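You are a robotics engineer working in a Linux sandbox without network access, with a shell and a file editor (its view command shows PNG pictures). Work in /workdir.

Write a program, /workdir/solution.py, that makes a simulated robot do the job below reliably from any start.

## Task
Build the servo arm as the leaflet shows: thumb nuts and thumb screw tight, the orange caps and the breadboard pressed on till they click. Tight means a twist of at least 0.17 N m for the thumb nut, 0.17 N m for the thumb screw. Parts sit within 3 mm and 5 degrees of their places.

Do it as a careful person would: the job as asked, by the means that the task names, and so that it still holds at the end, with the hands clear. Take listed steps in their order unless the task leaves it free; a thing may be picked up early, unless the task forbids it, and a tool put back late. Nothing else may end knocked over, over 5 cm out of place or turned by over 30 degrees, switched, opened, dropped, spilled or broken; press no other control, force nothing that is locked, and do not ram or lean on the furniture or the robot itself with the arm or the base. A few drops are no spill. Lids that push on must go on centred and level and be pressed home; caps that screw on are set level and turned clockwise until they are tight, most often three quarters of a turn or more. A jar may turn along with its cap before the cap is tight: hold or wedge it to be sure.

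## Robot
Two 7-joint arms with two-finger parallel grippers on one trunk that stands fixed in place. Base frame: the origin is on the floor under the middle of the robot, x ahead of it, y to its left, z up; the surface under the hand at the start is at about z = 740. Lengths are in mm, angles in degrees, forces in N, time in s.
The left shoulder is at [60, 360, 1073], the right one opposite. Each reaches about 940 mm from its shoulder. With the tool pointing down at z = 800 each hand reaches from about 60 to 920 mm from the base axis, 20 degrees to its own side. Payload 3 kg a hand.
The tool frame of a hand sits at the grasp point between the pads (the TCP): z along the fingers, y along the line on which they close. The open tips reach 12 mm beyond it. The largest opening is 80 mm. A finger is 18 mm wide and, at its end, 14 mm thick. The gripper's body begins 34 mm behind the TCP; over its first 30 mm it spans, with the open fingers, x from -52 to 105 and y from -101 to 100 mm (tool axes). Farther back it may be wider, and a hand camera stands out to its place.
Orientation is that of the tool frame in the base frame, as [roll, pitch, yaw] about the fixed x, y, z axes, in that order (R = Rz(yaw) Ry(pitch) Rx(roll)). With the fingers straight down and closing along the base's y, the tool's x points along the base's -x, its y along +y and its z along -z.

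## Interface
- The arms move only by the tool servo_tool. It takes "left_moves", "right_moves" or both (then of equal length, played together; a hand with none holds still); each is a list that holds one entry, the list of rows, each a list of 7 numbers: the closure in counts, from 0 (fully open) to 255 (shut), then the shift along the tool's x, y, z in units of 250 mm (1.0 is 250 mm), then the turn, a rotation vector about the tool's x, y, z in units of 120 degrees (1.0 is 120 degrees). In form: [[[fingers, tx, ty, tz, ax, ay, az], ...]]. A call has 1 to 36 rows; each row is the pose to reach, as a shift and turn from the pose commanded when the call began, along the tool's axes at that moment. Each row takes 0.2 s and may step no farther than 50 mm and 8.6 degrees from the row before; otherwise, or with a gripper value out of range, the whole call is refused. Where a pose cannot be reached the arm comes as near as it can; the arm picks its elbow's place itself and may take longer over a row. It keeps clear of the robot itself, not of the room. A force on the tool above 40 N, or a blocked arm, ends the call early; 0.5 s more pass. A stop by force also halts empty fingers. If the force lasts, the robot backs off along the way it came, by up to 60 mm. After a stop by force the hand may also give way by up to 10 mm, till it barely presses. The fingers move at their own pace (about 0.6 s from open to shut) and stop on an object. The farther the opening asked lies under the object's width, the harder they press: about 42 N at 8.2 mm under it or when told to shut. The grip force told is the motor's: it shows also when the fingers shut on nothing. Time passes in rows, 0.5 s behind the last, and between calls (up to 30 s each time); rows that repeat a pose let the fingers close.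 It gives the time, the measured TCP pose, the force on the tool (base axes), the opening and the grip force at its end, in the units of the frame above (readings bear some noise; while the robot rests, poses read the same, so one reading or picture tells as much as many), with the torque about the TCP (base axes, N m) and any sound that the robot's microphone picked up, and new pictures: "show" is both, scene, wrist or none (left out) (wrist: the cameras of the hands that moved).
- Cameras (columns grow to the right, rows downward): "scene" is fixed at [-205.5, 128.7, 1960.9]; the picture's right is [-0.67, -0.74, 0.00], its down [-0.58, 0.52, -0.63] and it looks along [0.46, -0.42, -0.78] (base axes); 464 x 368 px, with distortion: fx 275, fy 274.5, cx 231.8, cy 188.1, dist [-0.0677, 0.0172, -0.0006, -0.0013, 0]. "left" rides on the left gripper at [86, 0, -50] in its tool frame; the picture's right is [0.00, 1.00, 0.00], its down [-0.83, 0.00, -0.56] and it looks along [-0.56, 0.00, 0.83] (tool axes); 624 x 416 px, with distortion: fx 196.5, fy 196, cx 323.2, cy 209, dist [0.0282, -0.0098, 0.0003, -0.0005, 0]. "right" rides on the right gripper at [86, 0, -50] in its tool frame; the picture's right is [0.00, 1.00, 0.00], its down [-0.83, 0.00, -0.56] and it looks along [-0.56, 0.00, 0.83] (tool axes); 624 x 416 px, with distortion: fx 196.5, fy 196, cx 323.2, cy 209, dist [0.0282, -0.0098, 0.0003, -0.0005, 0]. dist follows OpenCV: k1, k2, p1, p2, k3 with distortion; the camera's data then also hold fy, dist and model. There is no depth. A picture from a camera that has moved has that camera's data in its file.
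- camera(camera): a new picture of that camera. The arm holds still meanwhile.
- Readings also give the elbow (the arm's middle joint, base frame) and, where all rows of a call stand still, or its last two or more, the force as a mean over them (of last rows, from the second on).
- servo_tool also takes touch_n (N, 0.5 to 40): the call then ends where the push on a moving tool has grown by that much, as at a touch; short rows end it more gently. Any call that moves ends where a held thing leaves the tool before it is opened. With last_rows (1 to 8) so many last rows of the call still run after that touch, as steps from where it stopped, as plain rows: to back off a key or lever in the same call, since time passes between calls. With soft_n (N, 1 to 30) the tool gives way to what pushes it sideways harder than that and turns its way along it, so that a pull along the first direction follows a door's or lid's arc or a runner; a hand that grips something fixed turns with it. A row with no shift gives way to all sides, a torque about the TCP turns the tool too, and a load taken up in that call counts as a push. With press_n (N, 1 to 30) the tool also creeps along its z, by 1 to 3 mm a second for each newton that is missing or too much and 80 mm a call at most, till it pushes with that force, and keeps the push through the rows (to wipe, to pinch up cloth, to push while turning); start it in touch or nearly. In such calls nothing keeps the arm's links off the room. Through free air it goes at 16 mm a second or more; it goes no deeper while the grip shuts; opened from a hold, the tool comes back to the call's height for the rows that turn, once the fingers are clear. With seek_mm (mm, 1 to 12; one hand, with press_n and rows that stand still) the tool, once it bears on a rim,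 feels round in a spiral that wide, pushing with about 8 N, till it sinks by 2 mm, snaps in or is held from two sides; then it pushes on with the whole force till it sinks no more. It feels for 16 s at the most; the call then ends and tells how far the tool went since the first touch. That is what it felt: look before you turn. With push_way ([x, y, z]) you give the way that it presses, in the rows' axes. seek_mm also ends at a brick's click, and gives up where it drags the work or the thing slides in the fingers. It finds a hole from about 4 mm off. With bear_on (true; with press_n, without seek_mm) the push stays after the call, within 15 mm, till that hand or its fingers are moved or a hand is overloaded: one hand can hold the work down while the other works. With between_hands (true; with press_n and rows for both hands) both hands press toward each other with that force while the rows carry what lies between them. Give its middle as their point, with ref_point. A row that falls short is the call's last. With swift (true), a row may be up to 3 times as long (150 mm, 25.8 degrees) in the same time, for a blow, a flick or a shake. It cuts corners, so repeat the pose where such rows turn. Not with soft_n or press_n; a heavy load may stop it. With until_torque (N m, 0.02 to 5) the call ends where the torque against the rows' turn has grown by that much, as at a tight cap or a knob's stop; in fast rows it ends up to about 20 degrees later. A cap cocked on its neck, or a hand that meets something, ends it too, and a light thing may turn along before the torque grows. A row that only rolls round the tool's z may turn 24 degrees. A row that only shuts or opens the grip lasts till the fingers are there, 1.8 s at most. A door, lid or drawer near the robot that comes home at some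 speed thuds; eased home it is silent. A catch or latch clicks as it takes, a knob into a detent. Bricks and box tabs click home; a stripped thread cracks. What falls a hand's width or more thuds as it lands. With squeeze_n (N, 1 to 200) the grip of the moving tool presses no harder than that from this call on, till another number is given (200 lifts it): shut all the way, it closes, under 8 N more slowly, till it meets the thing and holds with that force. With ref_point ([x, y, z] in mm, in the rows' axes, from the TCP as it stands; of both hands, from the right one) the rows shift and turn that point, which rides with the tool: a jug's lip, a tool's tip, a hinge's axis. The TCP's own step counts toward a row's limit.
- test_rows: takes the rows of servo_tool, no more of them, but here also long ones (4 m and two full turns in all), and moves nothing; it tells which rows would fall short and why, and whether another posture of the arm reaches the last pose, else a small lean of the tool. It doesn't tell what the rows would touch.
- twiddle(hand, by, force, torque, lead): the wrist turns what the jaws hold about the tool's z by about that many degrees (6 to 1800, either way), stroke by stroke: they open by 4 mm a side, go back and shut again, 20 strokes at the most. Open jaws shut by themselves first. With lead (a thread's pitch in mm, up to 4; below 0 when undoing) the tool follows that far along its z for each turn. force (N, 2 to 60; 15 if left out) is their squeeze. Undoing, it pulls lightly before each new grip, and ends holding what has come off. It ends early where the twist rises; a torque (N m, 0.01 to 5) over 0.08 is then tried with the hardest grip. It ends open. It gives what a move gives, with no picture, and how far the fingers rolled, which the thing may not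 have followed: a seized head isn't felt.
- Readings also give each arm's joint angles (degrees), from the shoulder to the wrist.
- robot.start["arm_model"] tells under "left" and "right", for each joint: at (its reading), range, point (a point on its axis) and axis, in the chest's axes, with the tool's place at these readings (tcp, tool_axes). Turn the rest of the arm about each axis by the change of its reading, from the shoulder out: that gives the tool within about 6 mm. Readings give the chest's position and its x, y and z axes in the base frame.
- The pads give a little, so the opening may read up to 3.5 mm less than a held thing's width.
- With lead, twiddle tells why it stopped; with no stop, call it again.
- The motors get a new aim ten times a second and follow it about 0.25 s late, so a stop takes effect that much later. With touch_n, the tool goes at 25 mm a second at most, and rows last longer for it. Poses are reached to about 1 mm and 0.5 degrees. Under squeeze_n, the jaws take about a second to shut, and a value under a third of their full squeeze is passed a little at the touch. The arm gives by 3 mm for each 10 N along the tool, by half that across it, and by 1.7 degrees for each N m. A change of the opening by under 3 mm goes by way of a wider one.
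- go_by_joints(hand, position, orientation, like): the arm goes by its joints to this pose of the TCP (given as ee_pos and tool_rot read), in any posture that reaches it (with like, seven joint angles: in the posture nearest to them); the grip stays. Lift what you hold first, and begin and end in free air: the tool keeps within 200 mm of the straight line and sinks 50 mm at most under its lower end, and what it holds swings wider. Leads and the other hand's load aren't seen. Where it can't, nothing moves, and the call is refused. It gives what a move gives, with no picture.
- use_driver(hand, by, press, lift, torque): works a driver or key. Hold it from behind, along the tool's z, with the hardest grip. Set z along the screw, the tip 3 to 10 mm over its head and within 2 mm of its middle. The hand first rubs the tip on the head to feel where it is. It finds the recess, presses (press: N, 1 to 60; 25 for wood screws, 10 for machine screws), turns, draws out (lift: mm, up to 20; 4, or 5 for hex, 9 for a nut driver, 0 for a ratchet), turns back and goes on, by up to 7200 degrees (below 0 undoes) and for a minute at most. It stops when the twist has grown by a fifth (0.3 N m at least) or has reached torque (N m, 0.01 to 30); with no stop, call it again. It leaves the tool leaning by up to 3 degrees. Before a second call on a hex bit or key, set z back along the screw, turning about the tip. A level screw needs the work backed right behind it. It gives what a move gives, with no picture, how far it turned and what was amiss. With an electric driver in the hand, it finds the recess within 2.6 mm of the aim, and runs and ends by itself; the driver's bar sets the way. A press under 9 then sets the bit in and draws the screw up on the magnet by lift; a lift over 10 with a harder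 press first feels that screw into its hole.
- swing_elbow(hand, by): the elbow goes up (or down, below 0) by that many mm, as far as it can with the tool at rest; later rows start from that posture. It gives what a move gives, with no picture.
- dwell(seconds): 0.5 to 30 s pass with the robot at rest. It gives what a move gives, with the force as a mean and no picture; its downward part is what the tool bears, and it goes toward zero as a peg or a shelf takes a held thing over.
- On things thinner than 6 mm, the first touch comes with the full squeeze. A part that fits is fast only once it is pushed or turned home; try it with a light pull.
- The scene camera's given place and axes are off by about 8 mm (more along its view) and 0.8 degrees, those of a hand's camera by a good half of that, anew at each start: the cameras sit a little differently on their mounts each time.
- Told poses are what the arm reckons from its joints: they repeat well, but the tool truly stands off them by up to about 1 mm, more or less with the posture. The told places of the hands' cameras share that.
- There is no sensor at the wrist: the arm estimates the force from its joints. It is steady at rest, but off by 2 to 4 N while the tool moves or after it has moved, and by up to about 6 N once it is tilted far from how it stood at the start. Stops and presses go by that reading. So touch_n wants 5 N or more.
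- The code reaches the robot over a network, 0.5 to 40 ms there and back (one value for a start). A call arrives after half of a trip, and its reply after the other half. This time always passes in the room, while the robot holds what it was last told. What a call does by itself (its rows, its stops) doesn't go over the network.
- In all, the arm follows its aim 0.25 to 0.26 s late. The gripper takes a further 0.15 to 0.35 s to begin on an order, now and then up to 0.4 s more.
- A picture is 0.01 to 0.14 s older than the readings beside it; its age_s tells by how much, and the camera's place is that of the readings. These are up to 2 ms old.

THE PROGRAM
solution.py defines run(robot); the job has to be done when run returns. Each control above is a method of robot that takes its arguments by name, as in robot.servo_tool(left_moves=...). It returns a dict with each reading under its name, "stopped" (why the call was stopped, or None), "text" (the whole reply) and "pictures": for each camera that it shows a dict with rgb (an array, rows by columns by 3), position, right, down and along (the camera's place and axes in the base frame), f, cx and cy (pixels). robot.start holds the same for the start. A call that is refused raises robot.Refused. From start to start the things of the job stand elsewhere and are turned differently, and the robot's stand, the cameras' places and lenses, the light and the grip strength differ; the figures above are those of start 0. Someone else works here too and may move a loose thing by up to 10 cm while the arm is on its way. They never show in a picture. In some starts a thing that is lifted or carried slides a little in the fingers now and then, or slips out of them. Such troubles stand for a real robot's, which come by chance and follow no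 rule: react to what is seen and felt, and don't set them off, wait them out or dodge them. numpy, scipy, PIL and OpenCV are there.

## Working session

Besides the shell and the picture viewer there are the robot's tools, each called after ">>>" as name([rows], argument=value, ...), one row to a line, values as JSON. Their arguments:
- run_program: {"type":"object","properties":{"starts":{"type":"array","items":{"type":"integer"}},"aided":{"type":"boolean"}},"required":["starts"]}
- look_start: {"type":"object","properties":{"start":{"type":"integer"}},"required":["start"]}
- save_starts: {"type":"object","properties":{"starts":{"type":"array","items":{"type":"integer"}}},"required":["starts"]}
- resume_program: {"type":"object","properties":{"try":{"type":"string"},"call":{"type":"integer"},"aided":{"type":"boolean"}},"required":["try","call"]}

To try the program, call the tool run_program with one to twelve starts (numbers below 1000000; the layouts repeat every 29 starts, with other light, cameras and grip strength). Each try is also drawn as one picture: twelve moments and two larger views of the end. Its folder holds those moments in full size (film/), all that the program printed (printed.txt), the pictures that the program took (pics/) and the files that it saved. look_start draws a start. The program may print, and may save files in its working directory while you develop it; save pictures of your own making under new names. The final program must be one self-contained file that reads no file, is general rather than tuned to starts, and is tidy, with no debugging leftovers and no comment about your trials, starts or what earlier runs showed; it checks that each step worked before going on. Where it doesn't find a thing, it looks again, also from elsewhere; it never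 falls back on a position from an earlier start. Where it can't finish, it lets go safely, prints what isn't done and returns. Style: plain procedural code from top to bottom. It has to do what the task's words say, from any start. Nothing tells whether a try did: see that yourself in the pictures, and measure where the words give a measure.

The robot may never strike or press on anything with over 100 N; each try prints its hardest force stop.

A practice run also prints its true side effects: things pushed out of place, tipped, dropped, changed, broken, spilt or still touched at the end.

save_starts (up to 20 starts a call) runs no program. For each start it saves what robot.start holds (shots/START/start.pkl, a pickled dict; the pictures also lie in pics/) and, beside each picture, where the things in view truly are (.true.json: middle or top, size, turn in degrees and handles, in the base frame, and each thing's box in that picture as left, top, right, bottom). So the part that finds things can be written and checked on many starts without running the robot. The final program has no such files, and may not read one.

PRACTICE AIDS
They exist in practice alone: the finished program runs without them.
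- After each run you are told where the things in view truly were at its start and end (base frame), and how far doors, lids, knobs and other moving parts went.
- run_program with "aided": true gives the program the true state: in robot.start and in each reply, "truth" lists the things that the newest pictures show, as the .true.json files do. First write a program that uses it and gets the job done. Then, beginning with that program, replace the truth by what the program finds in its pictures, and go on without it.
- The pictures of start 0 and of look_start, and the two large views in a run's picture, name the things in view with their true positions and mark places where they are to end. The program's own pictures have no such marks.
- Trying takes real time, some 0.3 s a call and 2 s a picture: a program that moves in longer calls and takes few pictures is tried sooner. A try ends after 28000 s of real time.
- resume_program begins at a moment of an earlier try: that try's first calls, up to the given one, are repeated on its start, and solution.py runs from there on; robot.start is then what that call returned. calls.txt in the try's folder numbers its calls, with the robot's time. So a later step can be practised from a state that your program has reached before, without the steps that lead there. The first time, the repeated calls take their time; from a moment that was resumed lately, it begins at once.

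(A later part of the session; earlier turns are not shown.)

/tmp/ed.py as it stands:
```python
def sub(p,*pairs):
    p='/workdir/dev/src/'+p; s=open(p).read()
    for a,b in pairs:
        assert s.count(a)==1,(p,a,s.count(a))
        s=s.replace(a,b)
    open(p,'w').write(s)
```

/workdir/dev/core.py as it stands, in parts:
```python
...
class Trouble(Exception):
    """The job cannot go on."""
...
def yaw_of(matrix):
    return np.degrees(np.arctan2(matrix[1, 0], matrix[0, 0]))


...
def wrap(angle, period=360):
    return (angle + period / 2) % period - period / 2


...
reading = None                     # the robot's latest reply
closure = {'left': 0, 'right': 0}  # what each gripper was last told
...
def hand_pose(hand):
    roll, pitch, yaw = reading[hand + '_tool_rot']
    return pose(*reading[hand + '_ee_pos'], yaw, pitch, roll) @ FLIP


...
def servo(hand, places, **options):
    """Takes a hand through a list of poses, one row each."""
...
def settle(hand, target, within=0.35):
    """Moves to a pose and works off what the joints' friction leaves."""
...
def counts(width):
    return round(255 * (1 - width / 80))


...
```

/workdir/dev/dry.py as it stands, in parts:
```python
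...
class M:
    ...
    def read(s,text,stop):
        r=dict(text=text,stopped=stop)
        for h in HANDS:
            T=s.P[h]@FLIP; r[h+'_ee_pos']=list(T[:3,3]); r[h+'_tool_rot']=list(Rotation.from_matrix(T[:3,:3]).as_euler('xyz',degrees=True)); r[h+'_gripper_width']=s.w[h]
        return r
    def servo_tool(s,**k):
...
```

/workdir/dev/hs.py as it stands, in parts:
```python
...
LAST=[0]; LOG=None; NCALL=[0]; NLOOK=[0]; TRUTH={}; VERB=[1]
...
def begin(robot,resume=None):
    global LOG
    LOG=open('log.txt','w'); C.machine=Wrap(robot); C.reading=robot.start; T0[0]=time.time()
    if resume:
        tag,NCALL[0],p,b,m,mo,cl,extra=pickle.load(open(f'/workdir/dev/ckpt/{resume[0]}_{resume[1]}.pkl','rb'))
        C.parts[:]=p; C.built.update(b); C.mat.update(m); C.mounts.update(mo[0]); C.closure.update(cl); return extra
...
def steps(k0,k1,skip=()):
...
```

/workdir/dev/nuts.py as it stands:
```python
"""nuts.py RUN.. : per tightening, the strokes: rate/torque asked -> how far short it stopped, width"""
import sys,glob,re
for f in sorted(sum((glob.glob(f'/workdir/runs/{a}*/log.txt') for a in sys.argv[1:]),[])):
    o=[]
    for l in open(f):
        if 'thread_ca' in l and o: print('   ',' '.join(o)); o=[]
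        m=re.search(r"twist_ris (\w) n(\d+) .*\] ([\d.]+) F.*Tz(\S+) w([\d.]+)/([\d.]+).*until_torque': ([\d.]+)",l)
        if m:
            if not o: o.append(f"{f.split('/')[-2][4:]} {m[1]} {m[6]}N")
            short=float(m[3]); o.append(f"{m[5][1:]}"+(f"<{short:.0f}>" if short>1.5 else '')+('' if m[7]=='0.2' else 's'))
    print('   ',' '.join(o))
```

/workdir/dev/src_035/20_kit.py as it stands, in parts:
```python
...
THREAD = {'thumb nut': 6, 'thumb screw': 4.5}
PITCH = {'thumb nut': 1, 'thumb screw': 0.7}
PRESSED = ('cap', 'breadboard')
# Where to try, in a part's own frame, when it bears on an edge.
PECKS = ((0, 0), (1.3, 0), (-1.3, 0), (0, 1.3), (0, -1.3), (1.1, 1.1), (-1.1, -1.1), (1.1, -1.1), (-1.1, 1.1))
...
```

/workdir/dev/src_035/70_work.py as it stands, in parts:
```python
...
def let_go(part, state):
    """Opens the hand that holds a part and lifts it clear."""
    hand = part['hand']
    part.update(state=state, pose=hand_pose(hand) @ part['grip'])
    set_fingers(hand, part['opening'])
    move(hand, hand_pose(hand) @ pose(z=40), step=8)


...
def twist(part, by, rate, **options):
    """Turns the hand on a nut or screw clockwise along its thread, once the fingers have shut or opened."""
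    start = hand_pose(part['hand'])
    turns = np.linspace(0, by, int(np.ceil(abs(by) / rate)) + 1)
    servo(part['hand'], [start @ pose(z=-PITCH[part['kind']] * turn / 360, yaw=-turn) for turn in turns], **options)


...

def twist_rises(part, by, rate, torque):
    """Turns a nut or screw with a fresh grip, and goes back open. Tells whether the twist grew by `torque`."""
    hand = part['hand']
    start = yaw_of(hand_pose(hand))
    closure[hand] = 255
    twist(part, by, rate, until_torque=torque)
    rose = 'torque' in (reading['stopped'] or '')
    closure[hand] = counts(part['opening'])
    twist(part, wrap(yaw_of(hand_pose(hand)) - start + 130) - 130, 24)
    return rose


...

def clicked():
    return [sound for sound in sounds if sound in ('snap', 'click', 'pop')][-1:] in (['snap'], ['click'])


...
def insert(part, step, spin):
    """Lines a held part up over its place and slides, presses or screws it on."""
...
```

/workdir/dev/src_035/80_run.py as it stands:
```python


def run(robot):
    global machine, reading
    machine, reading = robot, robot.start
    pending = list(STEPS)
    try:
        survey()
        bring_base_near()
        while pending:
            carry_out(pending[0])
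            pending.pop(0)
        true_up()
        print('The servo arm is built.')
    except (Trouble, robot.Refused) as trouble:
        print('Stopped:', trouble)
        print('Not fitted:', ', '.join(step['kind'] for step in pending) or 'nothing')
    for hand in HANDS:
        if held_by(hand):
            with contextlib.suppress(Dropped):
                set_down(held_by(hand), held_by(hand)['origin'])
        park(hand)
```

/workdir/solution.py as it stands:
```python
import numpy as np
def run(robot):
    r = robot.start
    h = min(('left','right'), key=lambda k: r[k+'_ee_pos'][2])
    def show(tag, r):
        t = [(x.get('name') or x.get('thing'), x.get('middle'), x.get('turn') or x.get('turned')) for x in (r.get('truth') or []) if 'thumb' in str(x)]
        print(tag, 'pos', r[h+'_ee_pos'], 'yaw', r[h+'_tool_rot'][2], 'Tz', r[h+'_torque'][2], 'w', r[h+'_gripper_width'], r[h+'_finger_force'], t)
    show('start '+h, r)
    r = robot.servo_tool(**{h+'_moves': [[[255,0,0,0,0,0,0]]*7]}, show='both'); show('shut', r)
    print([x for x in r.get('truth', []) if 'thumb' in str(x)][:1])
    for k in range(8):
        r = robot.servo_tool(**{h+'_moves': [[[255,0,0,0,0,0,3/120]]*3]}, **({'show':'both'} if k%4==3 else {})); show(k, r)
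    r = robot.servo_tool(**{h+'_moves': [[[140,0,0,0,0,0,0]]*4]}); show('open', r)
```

```bash
cd /workdir; cp dev/solution_035.py solution.py; for r in 004 005 007; do echo == $r; grep -i -n "torque\|twist" runs/${r}_start0/printed.txt | cut -c1-330 | head -14; done; python dev/nuts.py 031 033 | cut -c1-200 | head -50
```

```text
== 004
22:left_torque: [0.13, -0.26, 0.06]
31:right_torque: [0.24, 0.03, -0.17]
== 005
37:left_torque: [0.11, -0.39, 0.0]
45:right_torque: [0.35, 0.08, 0.0]
== 007
37:left_torque: [0.23, -0.35, 0.01]
45:right_torque: [0.24, -0.11, -0.02]
77:left_torque: [0.2, -0.2, -0.05]
85:right_torque: [0.22, -0.04, -0.06]
    start13 l 25.6N 3.8s 3.8s 3.8s 3.8s 3.8s 3.8s 3.8s 3.8s 3.8s 3.8s 3.8<38>s
    start13 r 24.7N 4.5s 4.5s 4.5s 4.5s 4.5s 4.5s 4.2s 4.2s 4.0s 4.0s 4.0s 4.0s 4.0s 3.8s 3.8s 3.8s 3.8s 4.0s 4.0s 4.2<38>s
    start13 r 25.0N 4.0s 4.0s 4.0s 4.0s 4.0s 4.0s 4.0s 3.5s 3.5s 3.2s 3.5s 3.5<38>s
    start19 l 41.7N 3.6s 3.6s 3.6s 3.6s 3.6s 3.6s 3.6s 3.6s 4.0s 4.0s 3.8<38>s
    start19 r 42.0N 4.1s 4.1s 4.1s 4.1s 4.1s 3.8s 3.8s 3.8s 3.8s 3.8s 3.8s 3.7s 3.6s 3.6s 3.6s 3.6s 3.6s 3.6s 3.6s 3.6<37>s
    start19 r 41.9N 3.7s 3.7s 3.7s 3.7s 3.7s 3.7s 3.7s 3.7s 3.2s 3.2s 3.2s 3.2<39>s
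    start20 l 29.2N 3.8s 3.8s 3.6s 3.6s 3.8s 3.8s 3.6s 3.6s 3.9s 4.0s 3.8<28>s
    start20 r 29.3N 4.2s 4.2s 4.2s 4.2s 4.1s 4.1s 4.1s 4.1s 4.0s 3.9s 3.8s 3.6s 3.6s 3.6s 3.6s 3.6s 3.6s 3.8<65>s 3.8s 3.8<39>s
    start20 r 29.4N 3.9s 3.9s 3.9s 3.8s 3.9s 3.8s 3.8s 3.8s 3.4s 3.4<131>s 3.5s 3.5<30>s
    
    start28 l 38.1N 3.6s 3.6s 3.6s 3.6s 3.6s 3.6s 3.6s 3.6s 3.8<169>s 4.0s 4.0<40>s
    start28 r 37.9N 4.2s 4.2s 4.0s 4.0s 4.0s 3.8s 3.8s 3.8s 3.6s 3.6s 3.6s 3.6s 3.6s 3.6s 3.6s 3.6s 3.6s 3.6<86>s 3.6<114>s 3.6<39>s
    
    
    start103 l 27.6N 3.8s 3.8s 3.8s 3.5s 3.8s 3.8s 3.8s 3.8s 3.8s 4.0s 3.8<37>s
    start103 r 26.9N 4.2s 4.2s 4.2s 4.2s 4.0s 4.0s 4.0s 3.8s 3.8s 3.8s 3.8s 3.8s 3.8s 3.8s 3.8s 3.8s 3.8s 4.0<59>s 3.8s 3.8<40>s
    start103 r 26.8N 4.0s 4.0s 4.0s 4.0s 4.0s 3.8s 3.8s 3.8s 3.5s 3.8<16>s 3.5s 3.5<39>s
    start106 l 29.0N 3.8s 3.8s 3.5s 3.5s 3.8s 3.5s 3.5s 3.5s 4.0s 4.0s 3.8<31>s
    start106 r 28.9N 4.2s 4.2s 4.2s 4.2s 4.2s 4.2s 4.2s 4.0s 3.8s 3.8s 3.8s 3.5s 3.5s 3.5s 3.5s 3.5s 3.5s 3.8s 3.8<29>s 3.8<39>s
    start106 r 29.3N 3.5s 3.5s 3.5s 3.5s 3.5s 3.5s 3.5s 3.5s 3.8s 3.8<6>s 3.5<126>s 3.8<37>s
    start109 l 21.0N 3.9s 3.9s 3.7s 3.7s 3.7s 3.7s 3.7s 3.7s 3.7s 3.7s 3.7<35>s
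    start109 r 21.1N 4.4s 4.4s 4.4s 4.2s 4.2s 4.2s 4.2s 3.9s 3.9s 3.9s 3.7s 3.7s 3.7s 3.7s 3.7s 3.7s 3.7s 4.2s 4.2s 3.7<16>s
    start109 r 21.3N 3.9s 3.9s 3.9s 3.9s 3.9s 3.9s 3.9s 3.9s 3.7s 3.7s 3.7s 3.7<38>s
    start2 l 37.0N 4.2s 4.2s 4.2s 4.2s 4.2s 4.2s 4.2s 3.8s 3.8<179>s 3.8<129>s 3.8<38>s
    start2 r 37.0N 3.8s 4.2s 4.2s 3.8s 3.8s 4.2s 3.8s 3.8s 4.2s 3.8s 3.8s 4.2s 3.8s 3.4s 4.2s 3.8s 3.4s 3.8s 3.8s 3.8<76>s 4.2s 3.4<39>s
    start3 l 39.6N 3.6s 3.6s 3.6s 3.6s 3.6s 3.6s 3.6s 3.6s 3.6<160>s 3.6<104>s 3.6<35>s
    start3 r 40.6N 3.9s 3.9s 3.9s 3.9s 3.9s 3.9s 3.9s 3.9s 3.9s 3.9s 3.9s 3.6s 3.6s 3.6s 3.6s 3.6s 3.6s 3.9<80>s 3.6<113>s 3.6<40>s
    start3 r 40.2N 3.6s 3.9s 3.6s 3.9s 3.6s 3.6s 3.6s 3.6s 3.2s 3.2<148>s 3.2<152>s 3.6<39>s
    start4 l 30.8N 3.8s 3.8s 3.8s 3.8s 3.5s 3.5s 3.5s 3.5s 4.0<103>s 4.2s 4.0<39>s
    start4 r 31.0N 4.2s 4.2s 4.0s 4.0s 3.8s 3.8s 3.5s 3.5s 3.5s 3.5s 3.5s 3.5s 3.5s 3.5s 3.5s 3.5s 3.5s 3.5s 3.8<54>s 3.8<39>s
    start4 r 30.8N 3.8s 4.0s 3.8s 4.0s 3.8s 3.8s 3.8s 3.8s 3.5<138>s 3.5<136>s 3.5<2>s 3.8<38>s
    start5 l 45.0N 3.4s 3.4s 3.4s 3.4s 3.4s 3.4s 3.4s 3.4s 3.4<172>s 3.4<124>s 3.4<39>s
    start5 r 45.1N 4.1s 4.1s 3.8s 3.8s 3.8s 3.8s 3.8s 3.4s 3.8s 3.4s 3.4s 3.4s 3.4s 3.4s 3.4s 3.4s 3.4s 3.4<75>s 3.4<102>s 3.4<39>s
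    start5 r 44.9N 3.8s 3.4s 3.8s 3.8s 3.8s 3.4s 3.4s 3.4s 3.1<135>s 3.1<156>s 3.4<135>s 3.4<38>s
```

```bash
cd /workdir; cat > dev/probe.py <<'E'
import numpy as np
def run(robot):
    r = robot.start
    h = min(('left','right'), key=lambda k: r[k+'_ee_pos'][2])
    def go(f, deg, n, rest=0, **o):
        rows=[[f,0,0,deg*k/n/360/250,0,0,deg*k/n/120] for k in range(1,n+1)]
        return robot.servo_tool(**{h+'_moves': [rows+rows[-1:]*rest]}, **o)
    def yaw(r):
        t=[x for x in r.get('truth',[]) if x['name']=='thumb nut' and abs(x['centre'][1]-r[h+'_ee_pos'][1])<10]
        return t[0]['yaw'] if t else None
    go(140,0,4)
    T=[go(140,4,1,2)[h+'_torque'][2] for k in range(28)]
    print('free cw', np.round(np.mean(T),3), np.round(np.std(T),3), T)
    r=go(255,0,7); print('rest', [robot.dwell(seconds=1)[h+'_torque'][2] for _ in range(6)])
    r=go(255,-110,14,2,show='wrist'); print('loosened', yaw(r))
    out=[]
    for k in range(50):
        r=go(255,4,1,2,**({'show':'wrist'} if k%2 else {}))
        d=np.mean([r[h+'_torque'][2]]+[robot.dwell(seconds=0.5)[h+'_torque'][2] for _ in range(2)])
        out.append(f"{4*k+4}:{yaw(r) if k%2 else ''}:{d:.2f}")
    print(' '.join(out))
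    go(140,0,4)
E
cp dev/probe.py solution.py
```

```text
(no output)
```

>>> resume_program(try="035_start201", call=280, aided=true)

```text
start 201: the program ran to its end; ended at 669 s after 188 calls; force stops 0; side effects: none; picture: runs/037_start201/film.png
truly, at the start (base frame, mm): fibreboard arm base middle [790.0, -25.0, 778.0], turned -90.0 degrees; counterweight middle [762.0, 201.0, 759.0], turned -90.0 degrees; spacer sleeve middle [620.0, 197.0, 761.0], turned -90.0 degrees; counterweight middle [848.0, 205.0, 759.0], turned -90.0 degrees; spacer sleeve middle [688.0, 250.0, 761.0], turned -90.0 degrees; black servo mount middle [690.0, 60.0, 759.0], turned -90.0 degrees; pan servo middle [689.0, 175.0, 771.0], turned -98.0 degrees; silver servo clamp middle [690.0, -80.0, 761.0], turned -90.0 degrees; glide post middle [765.0, 267.0, 775.0], turned -90.0 degrees; servo horn middle [620.0, -183.0, 757.0], turned -70.0 degrees; arm boom middle [620.0, -44.0, 772.0], turned -90.0 degrees; claw servo middle [687.0, -185.0, 764.0], turned -80.0 degrees; left claw finger middle [828.0, -270.0, 756.0], turned -90.0 degrees; right claw finger middle [767.0, -270.0, 756.0], turned -90.0 degrees; claw cover middle [695.0, -303.0, 759.0], turned -90.0 degrees; thumb nut middle [618.0, 90.0, 756.0], turned -90.0 degrees
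truly, at the end (base frame, mm): fibreboard arm base middle [768.0, -21.0, 778.0], turned -90.0 degrees; counterweight middle [769.0, 103.0, 768.0], turned -91.0 degrees; spacer sleeve middle [768.0, 40.0, 770.0], turned -108.0 degrees; counterweight middle [769.0, 104.0, 788.0], turned -106.0 degrees; spacer sleeve middle [767.0, -43.0, 770.0], turned -107.0 degrees; black servo mount middle [768.0, -1.0, 784.0], turned -91.0 degrees; pan servo middle [768.0, -1.0, 783.0], turned -91.0 degrees; silver servo clamp middle [768.0, -1.0, 791.0], turned -91.0 degrees; glide post middle [767.0, -134.0, 784.0], turned -120.0 degrees; servo horn middle [620.0, -183.0, 757.0], turned -70.0 degrees; arm boom middle [620.0, -44.0, 772.0], turned -90.0 degrees; claw servo middle [687.0, -185.0, 764.0], turned -80.0 degrees; left claw finger middle [828.0, -270.0, 756.0], turned -90.0 degrees; right claw finger middle [767.0, -270.0, 756.0], turned -90.0 degrees; claw cover middle [695.0, -303.0, 759.0], turned -90.0 degrees; thumb nut middle [768.0, 41.0, 801.0], turned -3.0 degrees
free cw 0.054 0.049 [0.06, 0.04, 0.11, 0.0, 0.12, 0.03, 0.07, 0.12, 0.02, 0.01, 0.06, 0.0, 0.04, 0.07, 0.09, -0.03, 0.11, 0.12, 0.06, -0.01, 0.06, 0.07, -0.01, 0.07, -0.06, 0.09, 0.11, 0.1]
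rest [0.02, 0.1, -0.03, 0.02, 0.07, 0.0]
loosened 124.0
4::-0.03 8:117.0:0.12 12::0.06 16:109.0:0.04 20::0.05 24:101.0:0.02 28::-0.07 32:92.0:0.09 36::-0.04 40:85.0:0.02 44::0.00 48:77.0:0.00 52::-0.06 56:69.0:-0.03 60::0.08 64:61.0:0.05 68::0.02 72:53.0:0.11 76::0.09 80:45.0:0.16 84::0.11 88:37.0:0.01 92::0.03 96:29.0:0.07 100::0.08 104:21.0:0.09 108::0.07 112:14.0:0.19 116::0.14 120:8.0:0.30 124::0.24 128:2.0:0.22 132::0.09 136:1.0:0.16 140::0.18 144:1.0:0.20 148::0.06 152:1.0:0.07 156::0.27 160:0.0:0.17 164::0.25 168:-1.0:0.28 172::0.26 176:-1.0:0.23 180::0.11 184:-1.0:0.06 188::0.25 192:-2.0:0.22 196::0.17 200:-2.0:0.12
```

```bash
cd /workdir; cat > dev/probe.py <<'E'
import numpy as np
def run(robot):
    r = robot.start
    h = min(('left','right'), key=lambda k: r[k+'_ee_pos'][2])
    def go(f, deg, n, rest=0, **o):
        rows=[[f,0,0,deg*k/n/360/250,0,0,deg*k/n/120] for k in range(1,n+1)]
        return robot.servo_tool(**{h+'_moves': [rows+rows[-1:]*rest]}, **o)
    def yaw(r):
        t=[x for x in r.get('truth',[]) if x['name']=='thumb nut' and abs(x['centre'][1]-r[h+'_ee_pos'][1])<10]
        return t[0]['yaw'] if t else None
    Y=lambda r:r[h+'_tool_rot'][2]
    r=go(140,0,4)
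    for T in (0.03,0.06,0.1):
        y=Y(r); r=go(140,20,14,until_torque=T); print('free',T,round((y-Y(r))%360,1),r['stopped'])
    r=go(140,60,8)
    r=go(255,0,7,show='wrist'); now=yaw(r)
    for T in (0.06,0.1,0.14,0.17,0.2,0.25,0.3,0.1,0.14,0.17,0.2,0.25,0.35):
        r=go(255,now-50,8,1); y=Y(r)
        r=go(255,64,36,until_torque=T,show='wrist'); now=yaw(r)
        print(T,'hand',round((y-Y(r))%360,1),'nut',now,'Tz',r[h+'_torque'][2],r['stopped'])
    go(140,0,4)
E
cp dev/probe.py solution.py
```

```text
(no output)
```

>>> resume_program(try="035_start201", call=280, aided=true)

```text
start 201: the program ran to its end; ended at 558 s after 33 calls; force stops 0; side effects: none; picture: runs/038_start201/film.png
truly, at the start (base frame, mm): fibreboard arm base middle [790.0, -25.0, 778.0], turned -90.0 degrees; counterweight middle [762.0, 201.0, 759.0], turned -90.0 degrees; spacer sleeve middle [620.0, 197.0, 761.0], turned -90.0 degrees; counterweight middle [848.0, 205.0, 759.0], turned -90.0 degrees; spacer sleeve middle [688.0, 250.0, 761.0], turned -90.0 degrees; black servo mount middle [690.0, 60.0, 759.0], turned -90.0 degrees; pan servo middle [689.0, 175.0, 771.0], turned -98.0 degrees; silver servo clamp middle [690.0, -80.0, 761.0], turned -90.0 degrees; glide post middle [765.0, 267.0, 775.0], turned -90.0 degrees; servo horn middle [620.0, -183.0, 757.0], turned -70.0 degrees; arm boom middle [620.0, -44.0, 772.0], turned -90.0 degrees; claw servo middle [687.0, -185.0, 764.0], turned -80.0 degrees; left claw finger middle [828.0, -270.0, 756.0], turned -90.0 degrees; right claw finger middle [767.0, -270.0, 756.0], turned -90.0 degrees; claw cover middle [695.0, -303.0, 759.0], turned -90.0 degrees; thumb nut middle [618.0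, 90.0, 756.0], turned -90.0 degrees
truly, at the end (base frame, mm): fibreboard arm base middle [768.0, -22.0, 778.0], turned -90.0 degrees; counterweight middle [769.0, 103.0, 768.0], turned -90.0 degrees; spacer sleeve middle [768.0, 40.0, 770.0], turned -108.0 degrees; counterweight middle [769.0, 104.0, 788.0], turned -105.0 degrees; spacer sleeve middle [767.0, -44.0, 770.0], turned -107.0 degrees; black servo mount middle [768.0, -1.0, 784.0], turned -91.0 degrees; pan servo middle [768.0, -1.0, 783.0], turned -91.0 degrees; silver servo clamp middle [768.0, -1.0, 791.0], turned -91.0 degrees; glide post middle [767.0, -134.0, 784.0], turned -120.0 degrees; servo horn middle [620.0, -183.0, 757.0], turned -70.0 degrees; arm boom middle [620.0, -44.0, 772.0], turned -90.0 degrees; claw servo middle [687.0, -185.0, 764.0], turned -80.0 degrees; left claw finger middle [828.0, -270.0, 756.0], turned -90.0 degrees; right claw finger middle [767.0, -270.0, 756.0], turned -90.0 degrees; claw cover middle [695.0, -303.0, 759.0], turned -90.0 degrees; thumb nut middle [768.0, 40.0, 801.0], turned 10.0 degrees
free 0.03 4.0 stopped in row 5 (left hand): the torque grew by the amount asked; the commanded pose is now the measured one
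free 0.06 7.9 stopped in row 6 (left hand): the torque grew by the amount asked; the commanded pose is now the measured one
free 0.1 20.1 None
0.06 hand 0.7 nut 41.0 Tz 0.01 stopped in row 2 (left hand): the torque grew by the amount asked; the commanded pose is now the measured one
0.1 hand 2.0 nut 48.0 Tz 0.06 stopped in row 3 (left hand): the torque grew by the amount asked; the commanded pose is now the measured one
0.14 hand 19.8 nut 30.0 Tz -0.01 stopped in row 12 (left hand): the torque grew by the amount asked; the commanded pose is now the measured one
0.17 hand 15.0 nut 35.0 Tz 0.07 stopped in row 10 (left hand): the torque grew by the amount asked; the commanded pose is now the measured one
0.2 hand 4.6 nut 46.0 Tz 0.03 stopped in row 4 (left hand): the torque grew by the amount asked; the commanded pose is now the measured one
0.25 hand 28.8 nut 21.0 Tz 0.15 stopped in row 17 (left hand): the torque grew by the amount asked; the commanded pose is now the measured one
0.3 hand 37.2 nut 12.0 Tz 0.01 stopped in row 23 (left hand): the torque grew by the amount asked; the commanded pose is now the measured one
0.1 hand 27.9 nut 22.0 Tz 0.01 stopped in row 17 (left hand): the torque grew by the amount asked; the commanded pose is now the measured one
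0.14 hand 27.1 nut 24.0 Tz 0.05 stopped in row 16 (left hand): the torque grew by the amount asked; the commanded pose is now the measured one
0.17 hand 13.0 nut 37.0 Tz -0.03 stopped in row 8 (left hand): the torque grew by the amount asked; the commanded pose is now the measured one
0.2 hand 11.0 nut 39.0 Tz 0.1 stopped in row 7 (left hand): the torque grew by the amount asked; the commanded pose is now the measured one
0.25 hand 27.5 nut 23.0 Tz -0.01 stopped in row 16 (left hand): the torque grew by the amount asked; the commanded pose is now the measured one
0.35 hand 42.4 nut 10.0 Tz 0.06 stopped in row 25 (left hand): the torque grew by the amount asked; the commanded pose is now the measured one
```

```bash
cd /workdir; cat > dev/probe.py <<'E'
import numpy as np
def run(robot):
    r = robot.start
    h = min(('left','right'), key=lambda k: r[k+'_ee_pos'][2])
    def go(f, deg, n, rest=0, **o):
        rows=[[f,0,0,deg*k/n/360/250,0,0,deg*k/n/120] for k in range(1,n+1)]
        return robot.servo_tool(**{h+'_moves': [rows+rows[-1:]*rest]}, **o)
    def yaw(r):
        t=[x for x in r.get('truth',[]) if x['name']=='thumb nut' and abs(x['centre'][1]-r[h+'_ee_pos'][1])<10]
        return t[0]['yaw'] if t else None
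    Y=lambda r:r[h+'_tool_rot'][2]
    r=go(140,0,4); r=go(140,50,7)
    r=go(255,0,7,show='wrist'); now=yaw(r)
    T=[];A=[]
    for rep in range(8):
        r=go(255,now-52,8,1); y=Y(r); t=[];a=[]
        for k in range(13):
            r=go(255,4,1); t.append(r[h+'_torque'][2]); a.append(52-(y-Y(r))%360)
        now=yaw(go(255,0,1,show='wrist')); T.append(t);A.append(a); print('end',now,round(a[-1],1),end='; ')
    print(); print('angle',np.round(np.mean(A,0),0)); print('Tz',np.round(np.mean(T,0),3), 'sd',np.round(np.std(T,0).mean(),3))
    r=go(255,8,2); print('relax',[robot.dwell(seconds=0.5)[h+'_torque'][2] for _ in range(16)])
    now=yaw(go(255,0,1,show='wrist'))
    for F in (8,14,21,28):
        r=go(255,now-45,8,1,squeeze_n=200); go(140,0,4); r=go(140,-40,5); r=go(255,0,9,squeeze_n=F)
        r=go(255,85,16,show='wrist'); now=yaw(r); print('squeeze',F,r[h+'_finger_force'],'nut',now)
    for Tq in (0.17,0.25):
        r=go(255,now-60,8,1,squeeze_n=200); go(140,0,4)
        r=robot.twiddle(hand=h,by=200,torque=Tq,lead=1,force=30); txt=[l for l in r['text'].split('\n') if not l.startswith(('left_','right_','chest','time'))]
        now=yaw(go(255,0,7,show='wrist')); print('twiddle',Tq,'nut',now,[t[:300] for t in txt][:3])
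    go(140,0,4)
E
cp dev/probe.py solution.py
```

```text
(no output)
```

>>> resume_program(try="035_start201", call=280, aided=true)

```text
start 201: the program ran to its end; ended at 679 s after 170 calls; force stops 0; side effects: none; picture: runs/039_start201/film.png
truly, at the start (base frame, mm): fibreboard arm base middle [790.0, -25.0, 778.0], turned -90.0 degrees; counterweight middle [762.0, 201.0, 759.0], turned -90.0 degrees; spacer sleeve middle [620.0, 197.0, 761.0], turned -90.0 degrees; counterweight middle [848.0, 205.0, 759.0], turned -90.0 degrees; spacer sleeve middle [688.0, 250.0, 761.0], turned -90.0 degrees; black servo mount middle [690.0, 60.0, 759.0], turned -90.0 degrees; pan servo middle [689.0, 175.0, 771.0], turned -98.0 degrees; silver servo clamp middle [690.0, -80.0, 761.0], turned -90.0 degrees; glide post middle [765.0, 267.0, 775.0], turned -90.0 degrees; servo horn middle [620.0, -183.0, 757.0], turned -70.0 degrees; arm boom middle [620.0, -44.0, 772.0], turned -90.0 degrees; claw servo middle [687.0, -185.0, 764.0], turned -80.0 degrees; left claw finger middle [828.0, -270.0, 756.0], turned -90.0 degrees; right claw finger middle [767.0, -270.0, 756.0], turned -90.0 degrees; claw cover middle [695.0, -303.0, 759.0], turned -90.0 degrees; thumb nut middle [618.0, 90.0, 756.0], turned -90.0 degrees
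truly, at the end (base frame, mm): fibreboard arm base middle [768.0, -21.0, 778.0], turned -90.0 degrees; counterweight middle [769.0, 103.0, 768.0], turned -91.0 degrees; spacer sleeve middle [768.0, 40.0, 770.0], turned -108.0 degrees; counterweight middle [769.0, 104.0, 788.0], turned -106.0 degrees; spacer sleeve middle [767.0, -43.0, 770.0], turned -107.0 degrees; black servo mount middle [768.0, -1.0, 784.0], turned -91.0 degrees; pan servo middle [768.0, -1.0, 783.0], turned -91.0 degrees; silver servo clamp middle [767.0, -1.0, 791.0], turned -91.0 degrees; glide post middle [767.0, -133.0, 784.0], turned -120.0 degrees; servo horn middle [620.0, -183.0, 757.0], turned -70.0 degrees; arm boom middle [620.0, -44.0, 772.0], turned -90.0 degrees; claw servo middle [687.0, -185.0, 764.0], turned -80.0 degrees; left claw finger middle [828.0, -270.0, 756.0], turned -90.0 degrees; right claw finger middle [767.0, -270.0, 756.0], turned -90.0 degrees; claw cover middle [695.0, -303.0, 759.0], turned -90.0 degrees; thumb nut middle [768.0, 41.0, 801.0], turned 11.0 degrees
end 6.0 0.8; end 2.0 0.3; end 2.0 0.8; end 2.0 0.7; end 2.0 0.3; end 2.0 0.5; end 2.0 0.3; end 1.0 0.3; 
angle [48. 44. 40. 36. 32. 28. 24. 20. 16. 13.  9.  5.  0.]
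Tz [0.086 0.091 0.098 0.129 0.172 0.175 0.23  0.245 0.301 0.335 0.34  0.302
 0.309] sd 0.074
relax [-0.02, 0.07, -0.07, 0.11, 0.01, 0.11, 0.01, 0.05, -0.13, -0.05, -0.18, -0.15, -0.23, -0.14, -0.13, -0.03]
squeeze 8 8.2 nut 28.0
squeeze 14 13.4 nut 21.0
squeeze 21 19.9 nut 13.0
squeeze 28 23.9 nut 12.0
twiddle 0.17 nut 15.0 ['fingers rolled: 28.0', 'strokes: 2', 'stopped: the twist at the wrist rose to the torque asked for']
twiddle 0.25 nut 11.0 ['fingers rolled: 32.0', 'strokes: 2', 'stopped: the twist at the wrist rose to the torque asked for']
```

```bash
cd /workdir; cp dev/solution_035.py solution.py; cat dev/hs.py | cut -c1-260; ls dev/src; cat /tmp/ed.py; tail -8 runs/034_start6/solution.py
```

```text
"""dev harness: logging, overlays, checkpoints"""
import sys,os,time,glob; sys.path.insert(0,'/workdir/dev')
from dv import *
LAST=[0]; LOG=None; NCALL=[0]; NLOOK=[0]; TRUTH={}; VERB=[1]
def log(*a):
    print(*a,file=LOG,flush=True)
def f1(v): return '['+' '.join(f'{x:.1f}' for x in v)+']'
def f2(v): return '['+' '.join(f'{x:.2f}' for x in v)+']'
class Wrap:
    def __init__(s,r): s.r=r; s.start=r.start; s.Refused=r.Refused
    def __getattr__(s,n):
        f=getattr(s.r,n)
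        def g(**k):
            NCALL[0]+=1; r=f(**k); LAST[0]=r
            for t in r.get('truth') or []: TRUTH.setdefault(t['name'],[]).append(t)
            extra=[l for l in r['text'].split('\n') if not l.startswith(('time','left_','right_','chest','truth')) and 'joints allow a turn' not in l]
            if extra and n!='camera': log('    !',NCALL[0],n,' | '.join(extra).replace('the force on the tool changed by as much as was asked; the commanded pose now lies on the row\'s line, as far along as the tool got','TOUCH')[:500])
            return r
        return g
_servo=C.servo
def servo(hand,places,**o):
    t0=time.time(); ld=held_by(hand)
    try: ok=_servo(hand,places,**o)
    except C.Dropped: log('  DROPPED',ld['kind'],NCALL[0],'hand at',f1(hand_pose(hand)[:3,3]),'rows',len(places),'to',f1(places[-1][:3,3]),'t',C.reading['time']); raise
    r=C.reading; e=hand_pose(hand)[:3,3]-places[-1][:3,3]; a=as_vector(inv(places[-1])@hand_pose(hand))[3:]
    if 'show' not in o: log(f"  {NCALL[0]} {sys._getframe(2).f_code.co_name[:9]:9s} {hand[0]} n{len(places)} {f1(places[-1][:3,3])} y{yaw_of(places[-1]):.0f} e{f1(e)} {norm(a):.1f} F{f1(r[hand+'_ft_force'])} Tz{r[hand+'_torque'][2]:.2f} w{r[hand+'_gripper_widt
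    return ok
C.servo=servo
_look=C.look
def look(hand,*sub,**k):
    b=C.built['base']; old={id(p):(p['grip'].copy() if p['state']=='held' else p['pose'].copy()) for p in C.parts}; mh=C.mat['height']
    pre=pickle.dumps((C.parts,C.built,C.mat,C.mounts,[[id(q) for q in C.parts].index(id(p)) for p in sub])); t0=time.time()
    pic=_look(hand,*sub,**k); NLOOK[0]+=1; o=[]
    for p in C.parts:
        if p.get('seen') is None: continue
        if p['state']=='held': o.append(f"HELD {p['kind']} {p['seen']:.2f} d{f1(as_vector(p['grip'])[:3]-as_vector(old[id(p)])[:3])} r{f1(as_vector(p['grip']@inv(old[id(p)]))[3:])}")
        elif any(p is q for q in sub): o.append(f"SUB {p['kind']} {p['seen']:.2f} d{f1(as_vector(inv(old[id(p)])@p['pose'])[[0,1,5]])}")
        elif p['state']=='built': o.append(f"{p['kind'][:5]}:{p['seen']*100:.0f}")
        elif p['seen']<.4: o.append(f"?{p['kind'][:5]}:{p['seen']*100:.0f}")
    o+=truth_err([p for p in C.parts if p['state']=='held' or any(p is q for q in sub)])
    log(f"  LOOK {NCALL[0]} dz{C.mat['height']-mh:.2f} mat{C.mat['height']:.1f}",'; '.join(o),f'{time.time()-t0:.1f}s')
    os.makedirs('ov',exist_ok=True); pickle.dump((pre,LAST[0]['pictures'][hand],{k:v for k,v in C.reading.items() if k!='pictures'},hand,C.parts,pic['place']),open(f'ov/{NCALL[0]}.pkl','wb'))
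    return pic
C.look=look
NAMES={'base':'arm base','mount':'servo mount','clamp':'servo clamp','cap':' cap','sleeve':'sleeve','horn':'horn','boom':'boom','cover':'cover'}
def truth_of(p,T=None):
    T=T if T is not None else (LAST[0].get('truth') or [])
    P=np.vstack([np.c_[q['outline'],np.full(len(q['outline']),z)] for q in SHAPES[p['kind']] for z in (q['low'],q['high'])]); c=carry(p['pose'],(P.min(0)+P.max(0))/2)
    c_=[t for t in T if NAMES.get(p['kind'],p['kind']) in t['name'] and 'centre' in t]
    if not c_: return None
    t=min(c_,key=lambda t:norm(c-t['centre'])); per=SYMMETRY.get(p['kind'],360)
    return t,c-t['centre'],(wrap(yaw_of(p['pose'])-t.get('yaw',0),min(per,180)) if per else 0)
def truth_err(ps):
    o=[]
    for p in ps:
        r=truth_of(p)
        if r: o.append(f"T-{p['kind'][:5]}{f1(r[1])}{r[2]:.0f}"+(f" tilt{r[0]['tilt']}" if r[0].get('tilt') else ''))
    return o
def key(r): return f"{r['time']:.0f}_{r['left_ee_pos'][0]:.0f}_{r['right_ee_pos'][0]:.0f}"
def ckpt(tag,**extra):
    d=os.path.basename(os.getcwd())
    pickle.dump((tag,NCALL[0],C.parts,C.built,C.mat,(C.mounts,),C.closure,extra),open(f'/workdir/dev/ckpt/{d}_{NCALL[0]}.pkl','wb'))
    log(f'=== {tag} call {NCALL[0]} t {C.reading["time"]:.0f} real {time.time()-T0[0]:.0f}')
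T0=[0]
def begin(robot,resume=None):
    global LOG
    LOG=open('log.txt','w'); C.machine=Wrap(robot); C.reading=robot.start; T0[0]=time.time()
    if resume:
        tag,NCALL[0],p,b,m,mo,cl,extra=pickle.load(open(f'/workdir/dev/ckpt/{resume[0]}_{resume[1]}.pkl','rb'))
        C.parts[:]=p; C.built.update(b); C.mat.update(m); C.mounts.update(mo[0]); C.closure.update(cl); return extra
def rel():
    b=C.built['base']['pose']; log('  REL base',f1(b[:3,3]),f'{yaw_of(b):.1f}','; '.join(f"{p['kind'][:6]} {f1(as_vector(inv(b)@p['pose'])[[0,1,2,5]])}" for p in C.parts if p['state']=='built' and p['kind']!='base'))
def grab(k):
    step=STEPS[k]; host=C.built[step['host']]
    options = [(best_carry(part, seat(step, host)), part) for part in parts if part['kind'] == step['kind'] and part['state'] == 'loose']
    (_,hand,grip,goal),part=min(options,key=lambda o:o[0][0] if o[0] else np.inf); spin = yaw_of(goal) - yaw_of(seat(step, host))
    assert C.pick(part,hand,grip)
    def aim(h): return raised(seat(step, host) @ pose(0,0, 0, spin) @ inv(part['grip']), h)
    slide=step['slide']; C.travel(hand,aim(slide+30)); C.look(hand,C.built['base'],part); C.move(hand,aim(slide+8),step=8); C.look(hand,C.built['base'],part); C.settle(hand,aim(slide+2))
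    return part,hand,aim,slide
def st(tag,hand,aim):
    r=C.reading; log(tag,NCALL[0],f2(as_vector(inv(aim(0))@hand_pose(hand))),'F',r[hand+'_ft_force'],'T',r[hand+'_torque'],'w',r[hand+'_gripper_width'],r[hand+'_finger_force'],'t',r['time'],f'real {time.time()-T0[0]:.0f}')

def alltruth():
    log('  TRUTH',' | '.join(f"{t['name'][-12:]} {t.get('centre')} y{t.get('yaw',0):.0f} t{t.get('tilt')}" for t in (v[-1] for v in TRUTH.values())))
_search=C.search_mat
def search_mat(kind):
    log('  SEARCH',kind,NCALL[0],'missing',missing_kinds()); ckpt('presearch',k=K[0]); old={id(p):p['pose'].copy() for p in C.parts}
    try: _search(kind)
    finally:
        log('  FOUND',[(p['kind'],f1(p['pose'][:3,3]),round(yaw_of(p['pose'])),truth_err([p])) for p in C.parts if id(p) not in old],'missing',missing_kinds()); alltruth()
C.search_mat=search_mat
K=[0]
def steps(k0,k1,skip=()):
    import traceback
    try:
        if k0<-1: C.survey(); ckpt('survey',k=-1); log('  SURVEY',' '.join(truth_err(C.parts)))
        if k0<0: C.bring_base_near(); ckpt('base',k=0)
        for k in range(max(k0,0),k1):
            if k in skip: continue
            K[0]=k; C.carry_out(STEPS[k]); ckpt(STEPS[k]['kind'],k=k+1); rel()
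        if k1==20: C.true_up(); rel()
        for h in HANDS: C.park(h)
        alltruth()
        log('DONE')
    except Exception: log('FAILED',traceback.format_exc()); print(traceback.format_exc())

INJ={}
_move=C.move
def move(hand,target,*a,**k):
    ld=held_by(hand); s=hand_pose(hand)
    if ld and K[0] in INJ and ld['kind']==STEPS[K[0]]['kind'] and sys._getframe(1).f_code.co_name=='travel' and norm(target[:2,3]-s[:2,3])>40:
        f=INJ.pop(K[0]); mid=pose(*(s[:3,3]*(1-f)+target[:3,3]*f),yaw_of(s)+f*(wrist_turn(hand,target)-wrist_turn(hand,s)+wrap(yaw_of(target)-yaw_of(s)-wrist_turn(hand,target)+wrist_turn(hand,s))))@pose(yaw=-yaw_of(s))@nudge(np.r_[0,0,0,as_vector(s)[3:]])
        _move(hand,mid,*a,**k); log('  INJECT',ld['kind'],f1(mid[:3,3]))
        C.closure[hand]=counts(ld['opening']); _move(hand,hand_pose(hand)@pose(2,0,0),rest=2); C.closure[hand]=255; _move(hand,hand_pose(hand),rest=4)
    return _move(hand,target,*a,**k)
C.move=move
def inject(plan):
    s=int(os.getcwd().split('start')[-1]); INJ.update(plan.get(s,{}))

_drag=C.drag_out
def drag_out(part):
    log('  DRAG',part['kind'],f1(C.middle_of(part['kind'],part['pose'])),'tilt',round(np.degrees(np.arccos(min(1,part['pose'][2,2])))),NCALL[0]); _drag(part)
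C.drag_out=drag_out
def drill(k,at,lean,rounds=6):
    """take step k's part early, drop it at `at`, and bring it back on its feet"""
    step=STEPS[k]; kind=step['kind']; goal=outlook(STEPS)[k]['pose']; K[0]=k
    part=loose(kind)[0]; way=best_carry(part,goal); assert C.pick(part,way); h=way['hand']
    C.travel(h,pose(*at,yaw_of(hand_pose(h)),lean)); C.set_fingers(h,50); forget(part); C.drops[kind]=np.array(at[:2]); C.search_mat(kind)
    for _ in range(rounds):
        try:
            if not loose(kind): C.search_mat(kind)
            part=loose(kind)[-1]; log('  DRILL',kind,f1(part['pose'][:3,3]),'tilt',round(np.degrees(np.arccos(min(1,part['pose'][2,2])))),part.get('seen'))
            way=best_carry(part,goal)
            if way:
                if C.pick(part,way): C.set_down(part,part['origin']); log('  DRILL OK'); return
                forget(part); C.search_mat(kind); continue
            way=best_stopover(part,goal)
            if not way: C.drag_out(part)
            elif C.pick(part,way): C.set_down(part,way['goal'])
            else: forget(part); C.search_mat(kind)
        except C.Dropped: C.search_mat(kind)
    log('  DRILL FAILED')
10_head.py
20_kit.py
25_move.py
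30_see.py
40_find.py
50_look.py
60_plan.py
70_work.py
80_run.py
def sub(p,*pairs):
    p='/workdir/dev/src/'+p; s=open(p).read()
    for a,b in pairs:
        assert s.count(a)==1,(p,a,s.count(a))
        s=s.replace(a,b)
    open(p,'w').write(s)
from hs import *
def run(robot):
    inject({7:{2:.85,5:.74,7:.62},8:{3:.9,4:.7,5:.82,7:.75},9:{10:.8,11:.6,14:.7,17:.7},10:{6:.7,12:.8,13:.7,16:.8},11:{8:.85,11:.8,15:.7,18:.85,19:.85}})
    begin(robot); s=int(os.getcwd().split('start')[-1])
    if s==6:
        steps(-2,0)
        for at,lean in (((640,-310,885),0),((610,-290,870),35)): drill(12,at,lean)
    else: steps(-2,8 if s in (7,8) else 20)
```

```bash
cd /workdir; python - <<'E'
import sys; sys.path.insert(0,'/tmp')
from ed import sub
s=open('dev/src/70_work.py').read() if 'def twist_rises' in open('dev/src/70_work.py').read() else None
f='70_work.py' if s else '80_run.py'
s=open('dev/src/'+f).read()
old=s[s.index('def twist_rises'):s.index('def clicked')]
new='''def turn_back(part, yaw):
    """Opens the fingers round a nut or screw and turns the hand back to a yaw."""
    closure[part['hand']] = counts(part['opening'])
    twist(part, wrap(yaw_of(hand_pose(part['hand'])) - yaw + 130) - 130, 24)


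def twist_felt(part, sweep, enough):
    """Turns the hand on in small steps and gives the mean twist of the last eight, as soon as that is enough."""
    felt = []
    while len(felt) < 8 or (len(felt) < 16 and np.mean(felt[-8:]) < enough):
        twist(part, min(4, sweep / 16), 4)
        felt.append(reading[part['hand'] + '_torque'][2])
    return np.mean(felt[-8:])


def tighten(part, place, sweep):
    """Runs a caught nut or screw down, and on till it takes more twist than the open hand by the amount asked."""
    kind, hand = part['kind'], part['hand']
    closure[hand] = counts(part['opening'])
    twist(part, -sweep, 24)
    settle(hand, place)
    needed = 360 * THREAD[kind] / PITCH[kind] + 90
    for turned in np.arange(sweep, 2 * needed, sweep):
        start = yaw_of(hand_pose(hand))
        closure[hand] = 255
        twist(part, sweep, 24, until_torque=0.45)
        turn_back(part, start)
        if turned > needed:
            idle = twist_felt(part, sweep, -np.inf)
            turn_back(part, start)
            closure[hand] = 255
            gained = twist_felt(part, sweep, idle + TIGHT) - idle
            turn_back(part, start)
            if gained >= TIGHT:
                print(f'The {kind} is tight: it holds {gained:.2f} N m.')
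                return
    let_go(part, 'built')
    raise Trouble('the ' + kind + ' does not get tight')


'''
sub(f,(old,new))
sub('20_kit.py',("PRESSED = ('cap', 'breadboard')\n","# The twist, in N m, from which they count as tight.\nTIGHT = 0.17\nPRESSED = ('cap', 'breadboard')\n"))
E
grep -n "PRESSED = " -B6 dev/src/20_kit.py; grep -n "^# -----.*taking" -B3 dev/src/*.py | head; bash dev/mk.sh; awk 'length>120' dev/core.py | wc -l
cat > solution.py <<'E'
import sys; sys.path.insert(0,'/workdir/dev')
from hs import *
import hs
_felt=C.twist_felt
def felt(part,sweep,enough):
    h=part['hand']
    def yaws():
        C.servo(h,[hand_pose(h)],show='wrist')
        return [t['yaw'] for t in hs.LAST[0]['truth'] if 'thumb' in t['name'] and norm(np.array(t['centre'][:2])-hand_pose(h)[:2,3])<8]
    a=yaws() if enough>-9 else None
    n=hs.NCALL[0]; v=_felt(part,sweep,enough); n=hs.NCALL[0]-n
    if enough>-9: print(part['kind'],h,'grip',C.reading[h+'_finger_force'],'idle %.2f felt %.2f'%(enough-.17,v),n,'steps; yaw',a,'->',yaws())
    return v
C.twist_felt=felt
def run(robot):
    begin(robot); steps(-2,13)
E
```

```text
230-
231-# Threaded parts: how far above its place each meets its thread, and the thread's pitch.
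232-THREAD = {'thumb nut': 6, 'thumb screw': 4.5}
233-PITCH = {'thumb nut': 1, 'thumb screw': 0.7}
234-# The twist, in N m, from which they count as tight.
235-TIGHT = 0.17
236:PRESSED = ('cap', 'breadboard')
dev/src/70_work.py-1-
dev/src/70_work.py:2:# ------------------------------------------------------------------ taking and giving
0
```

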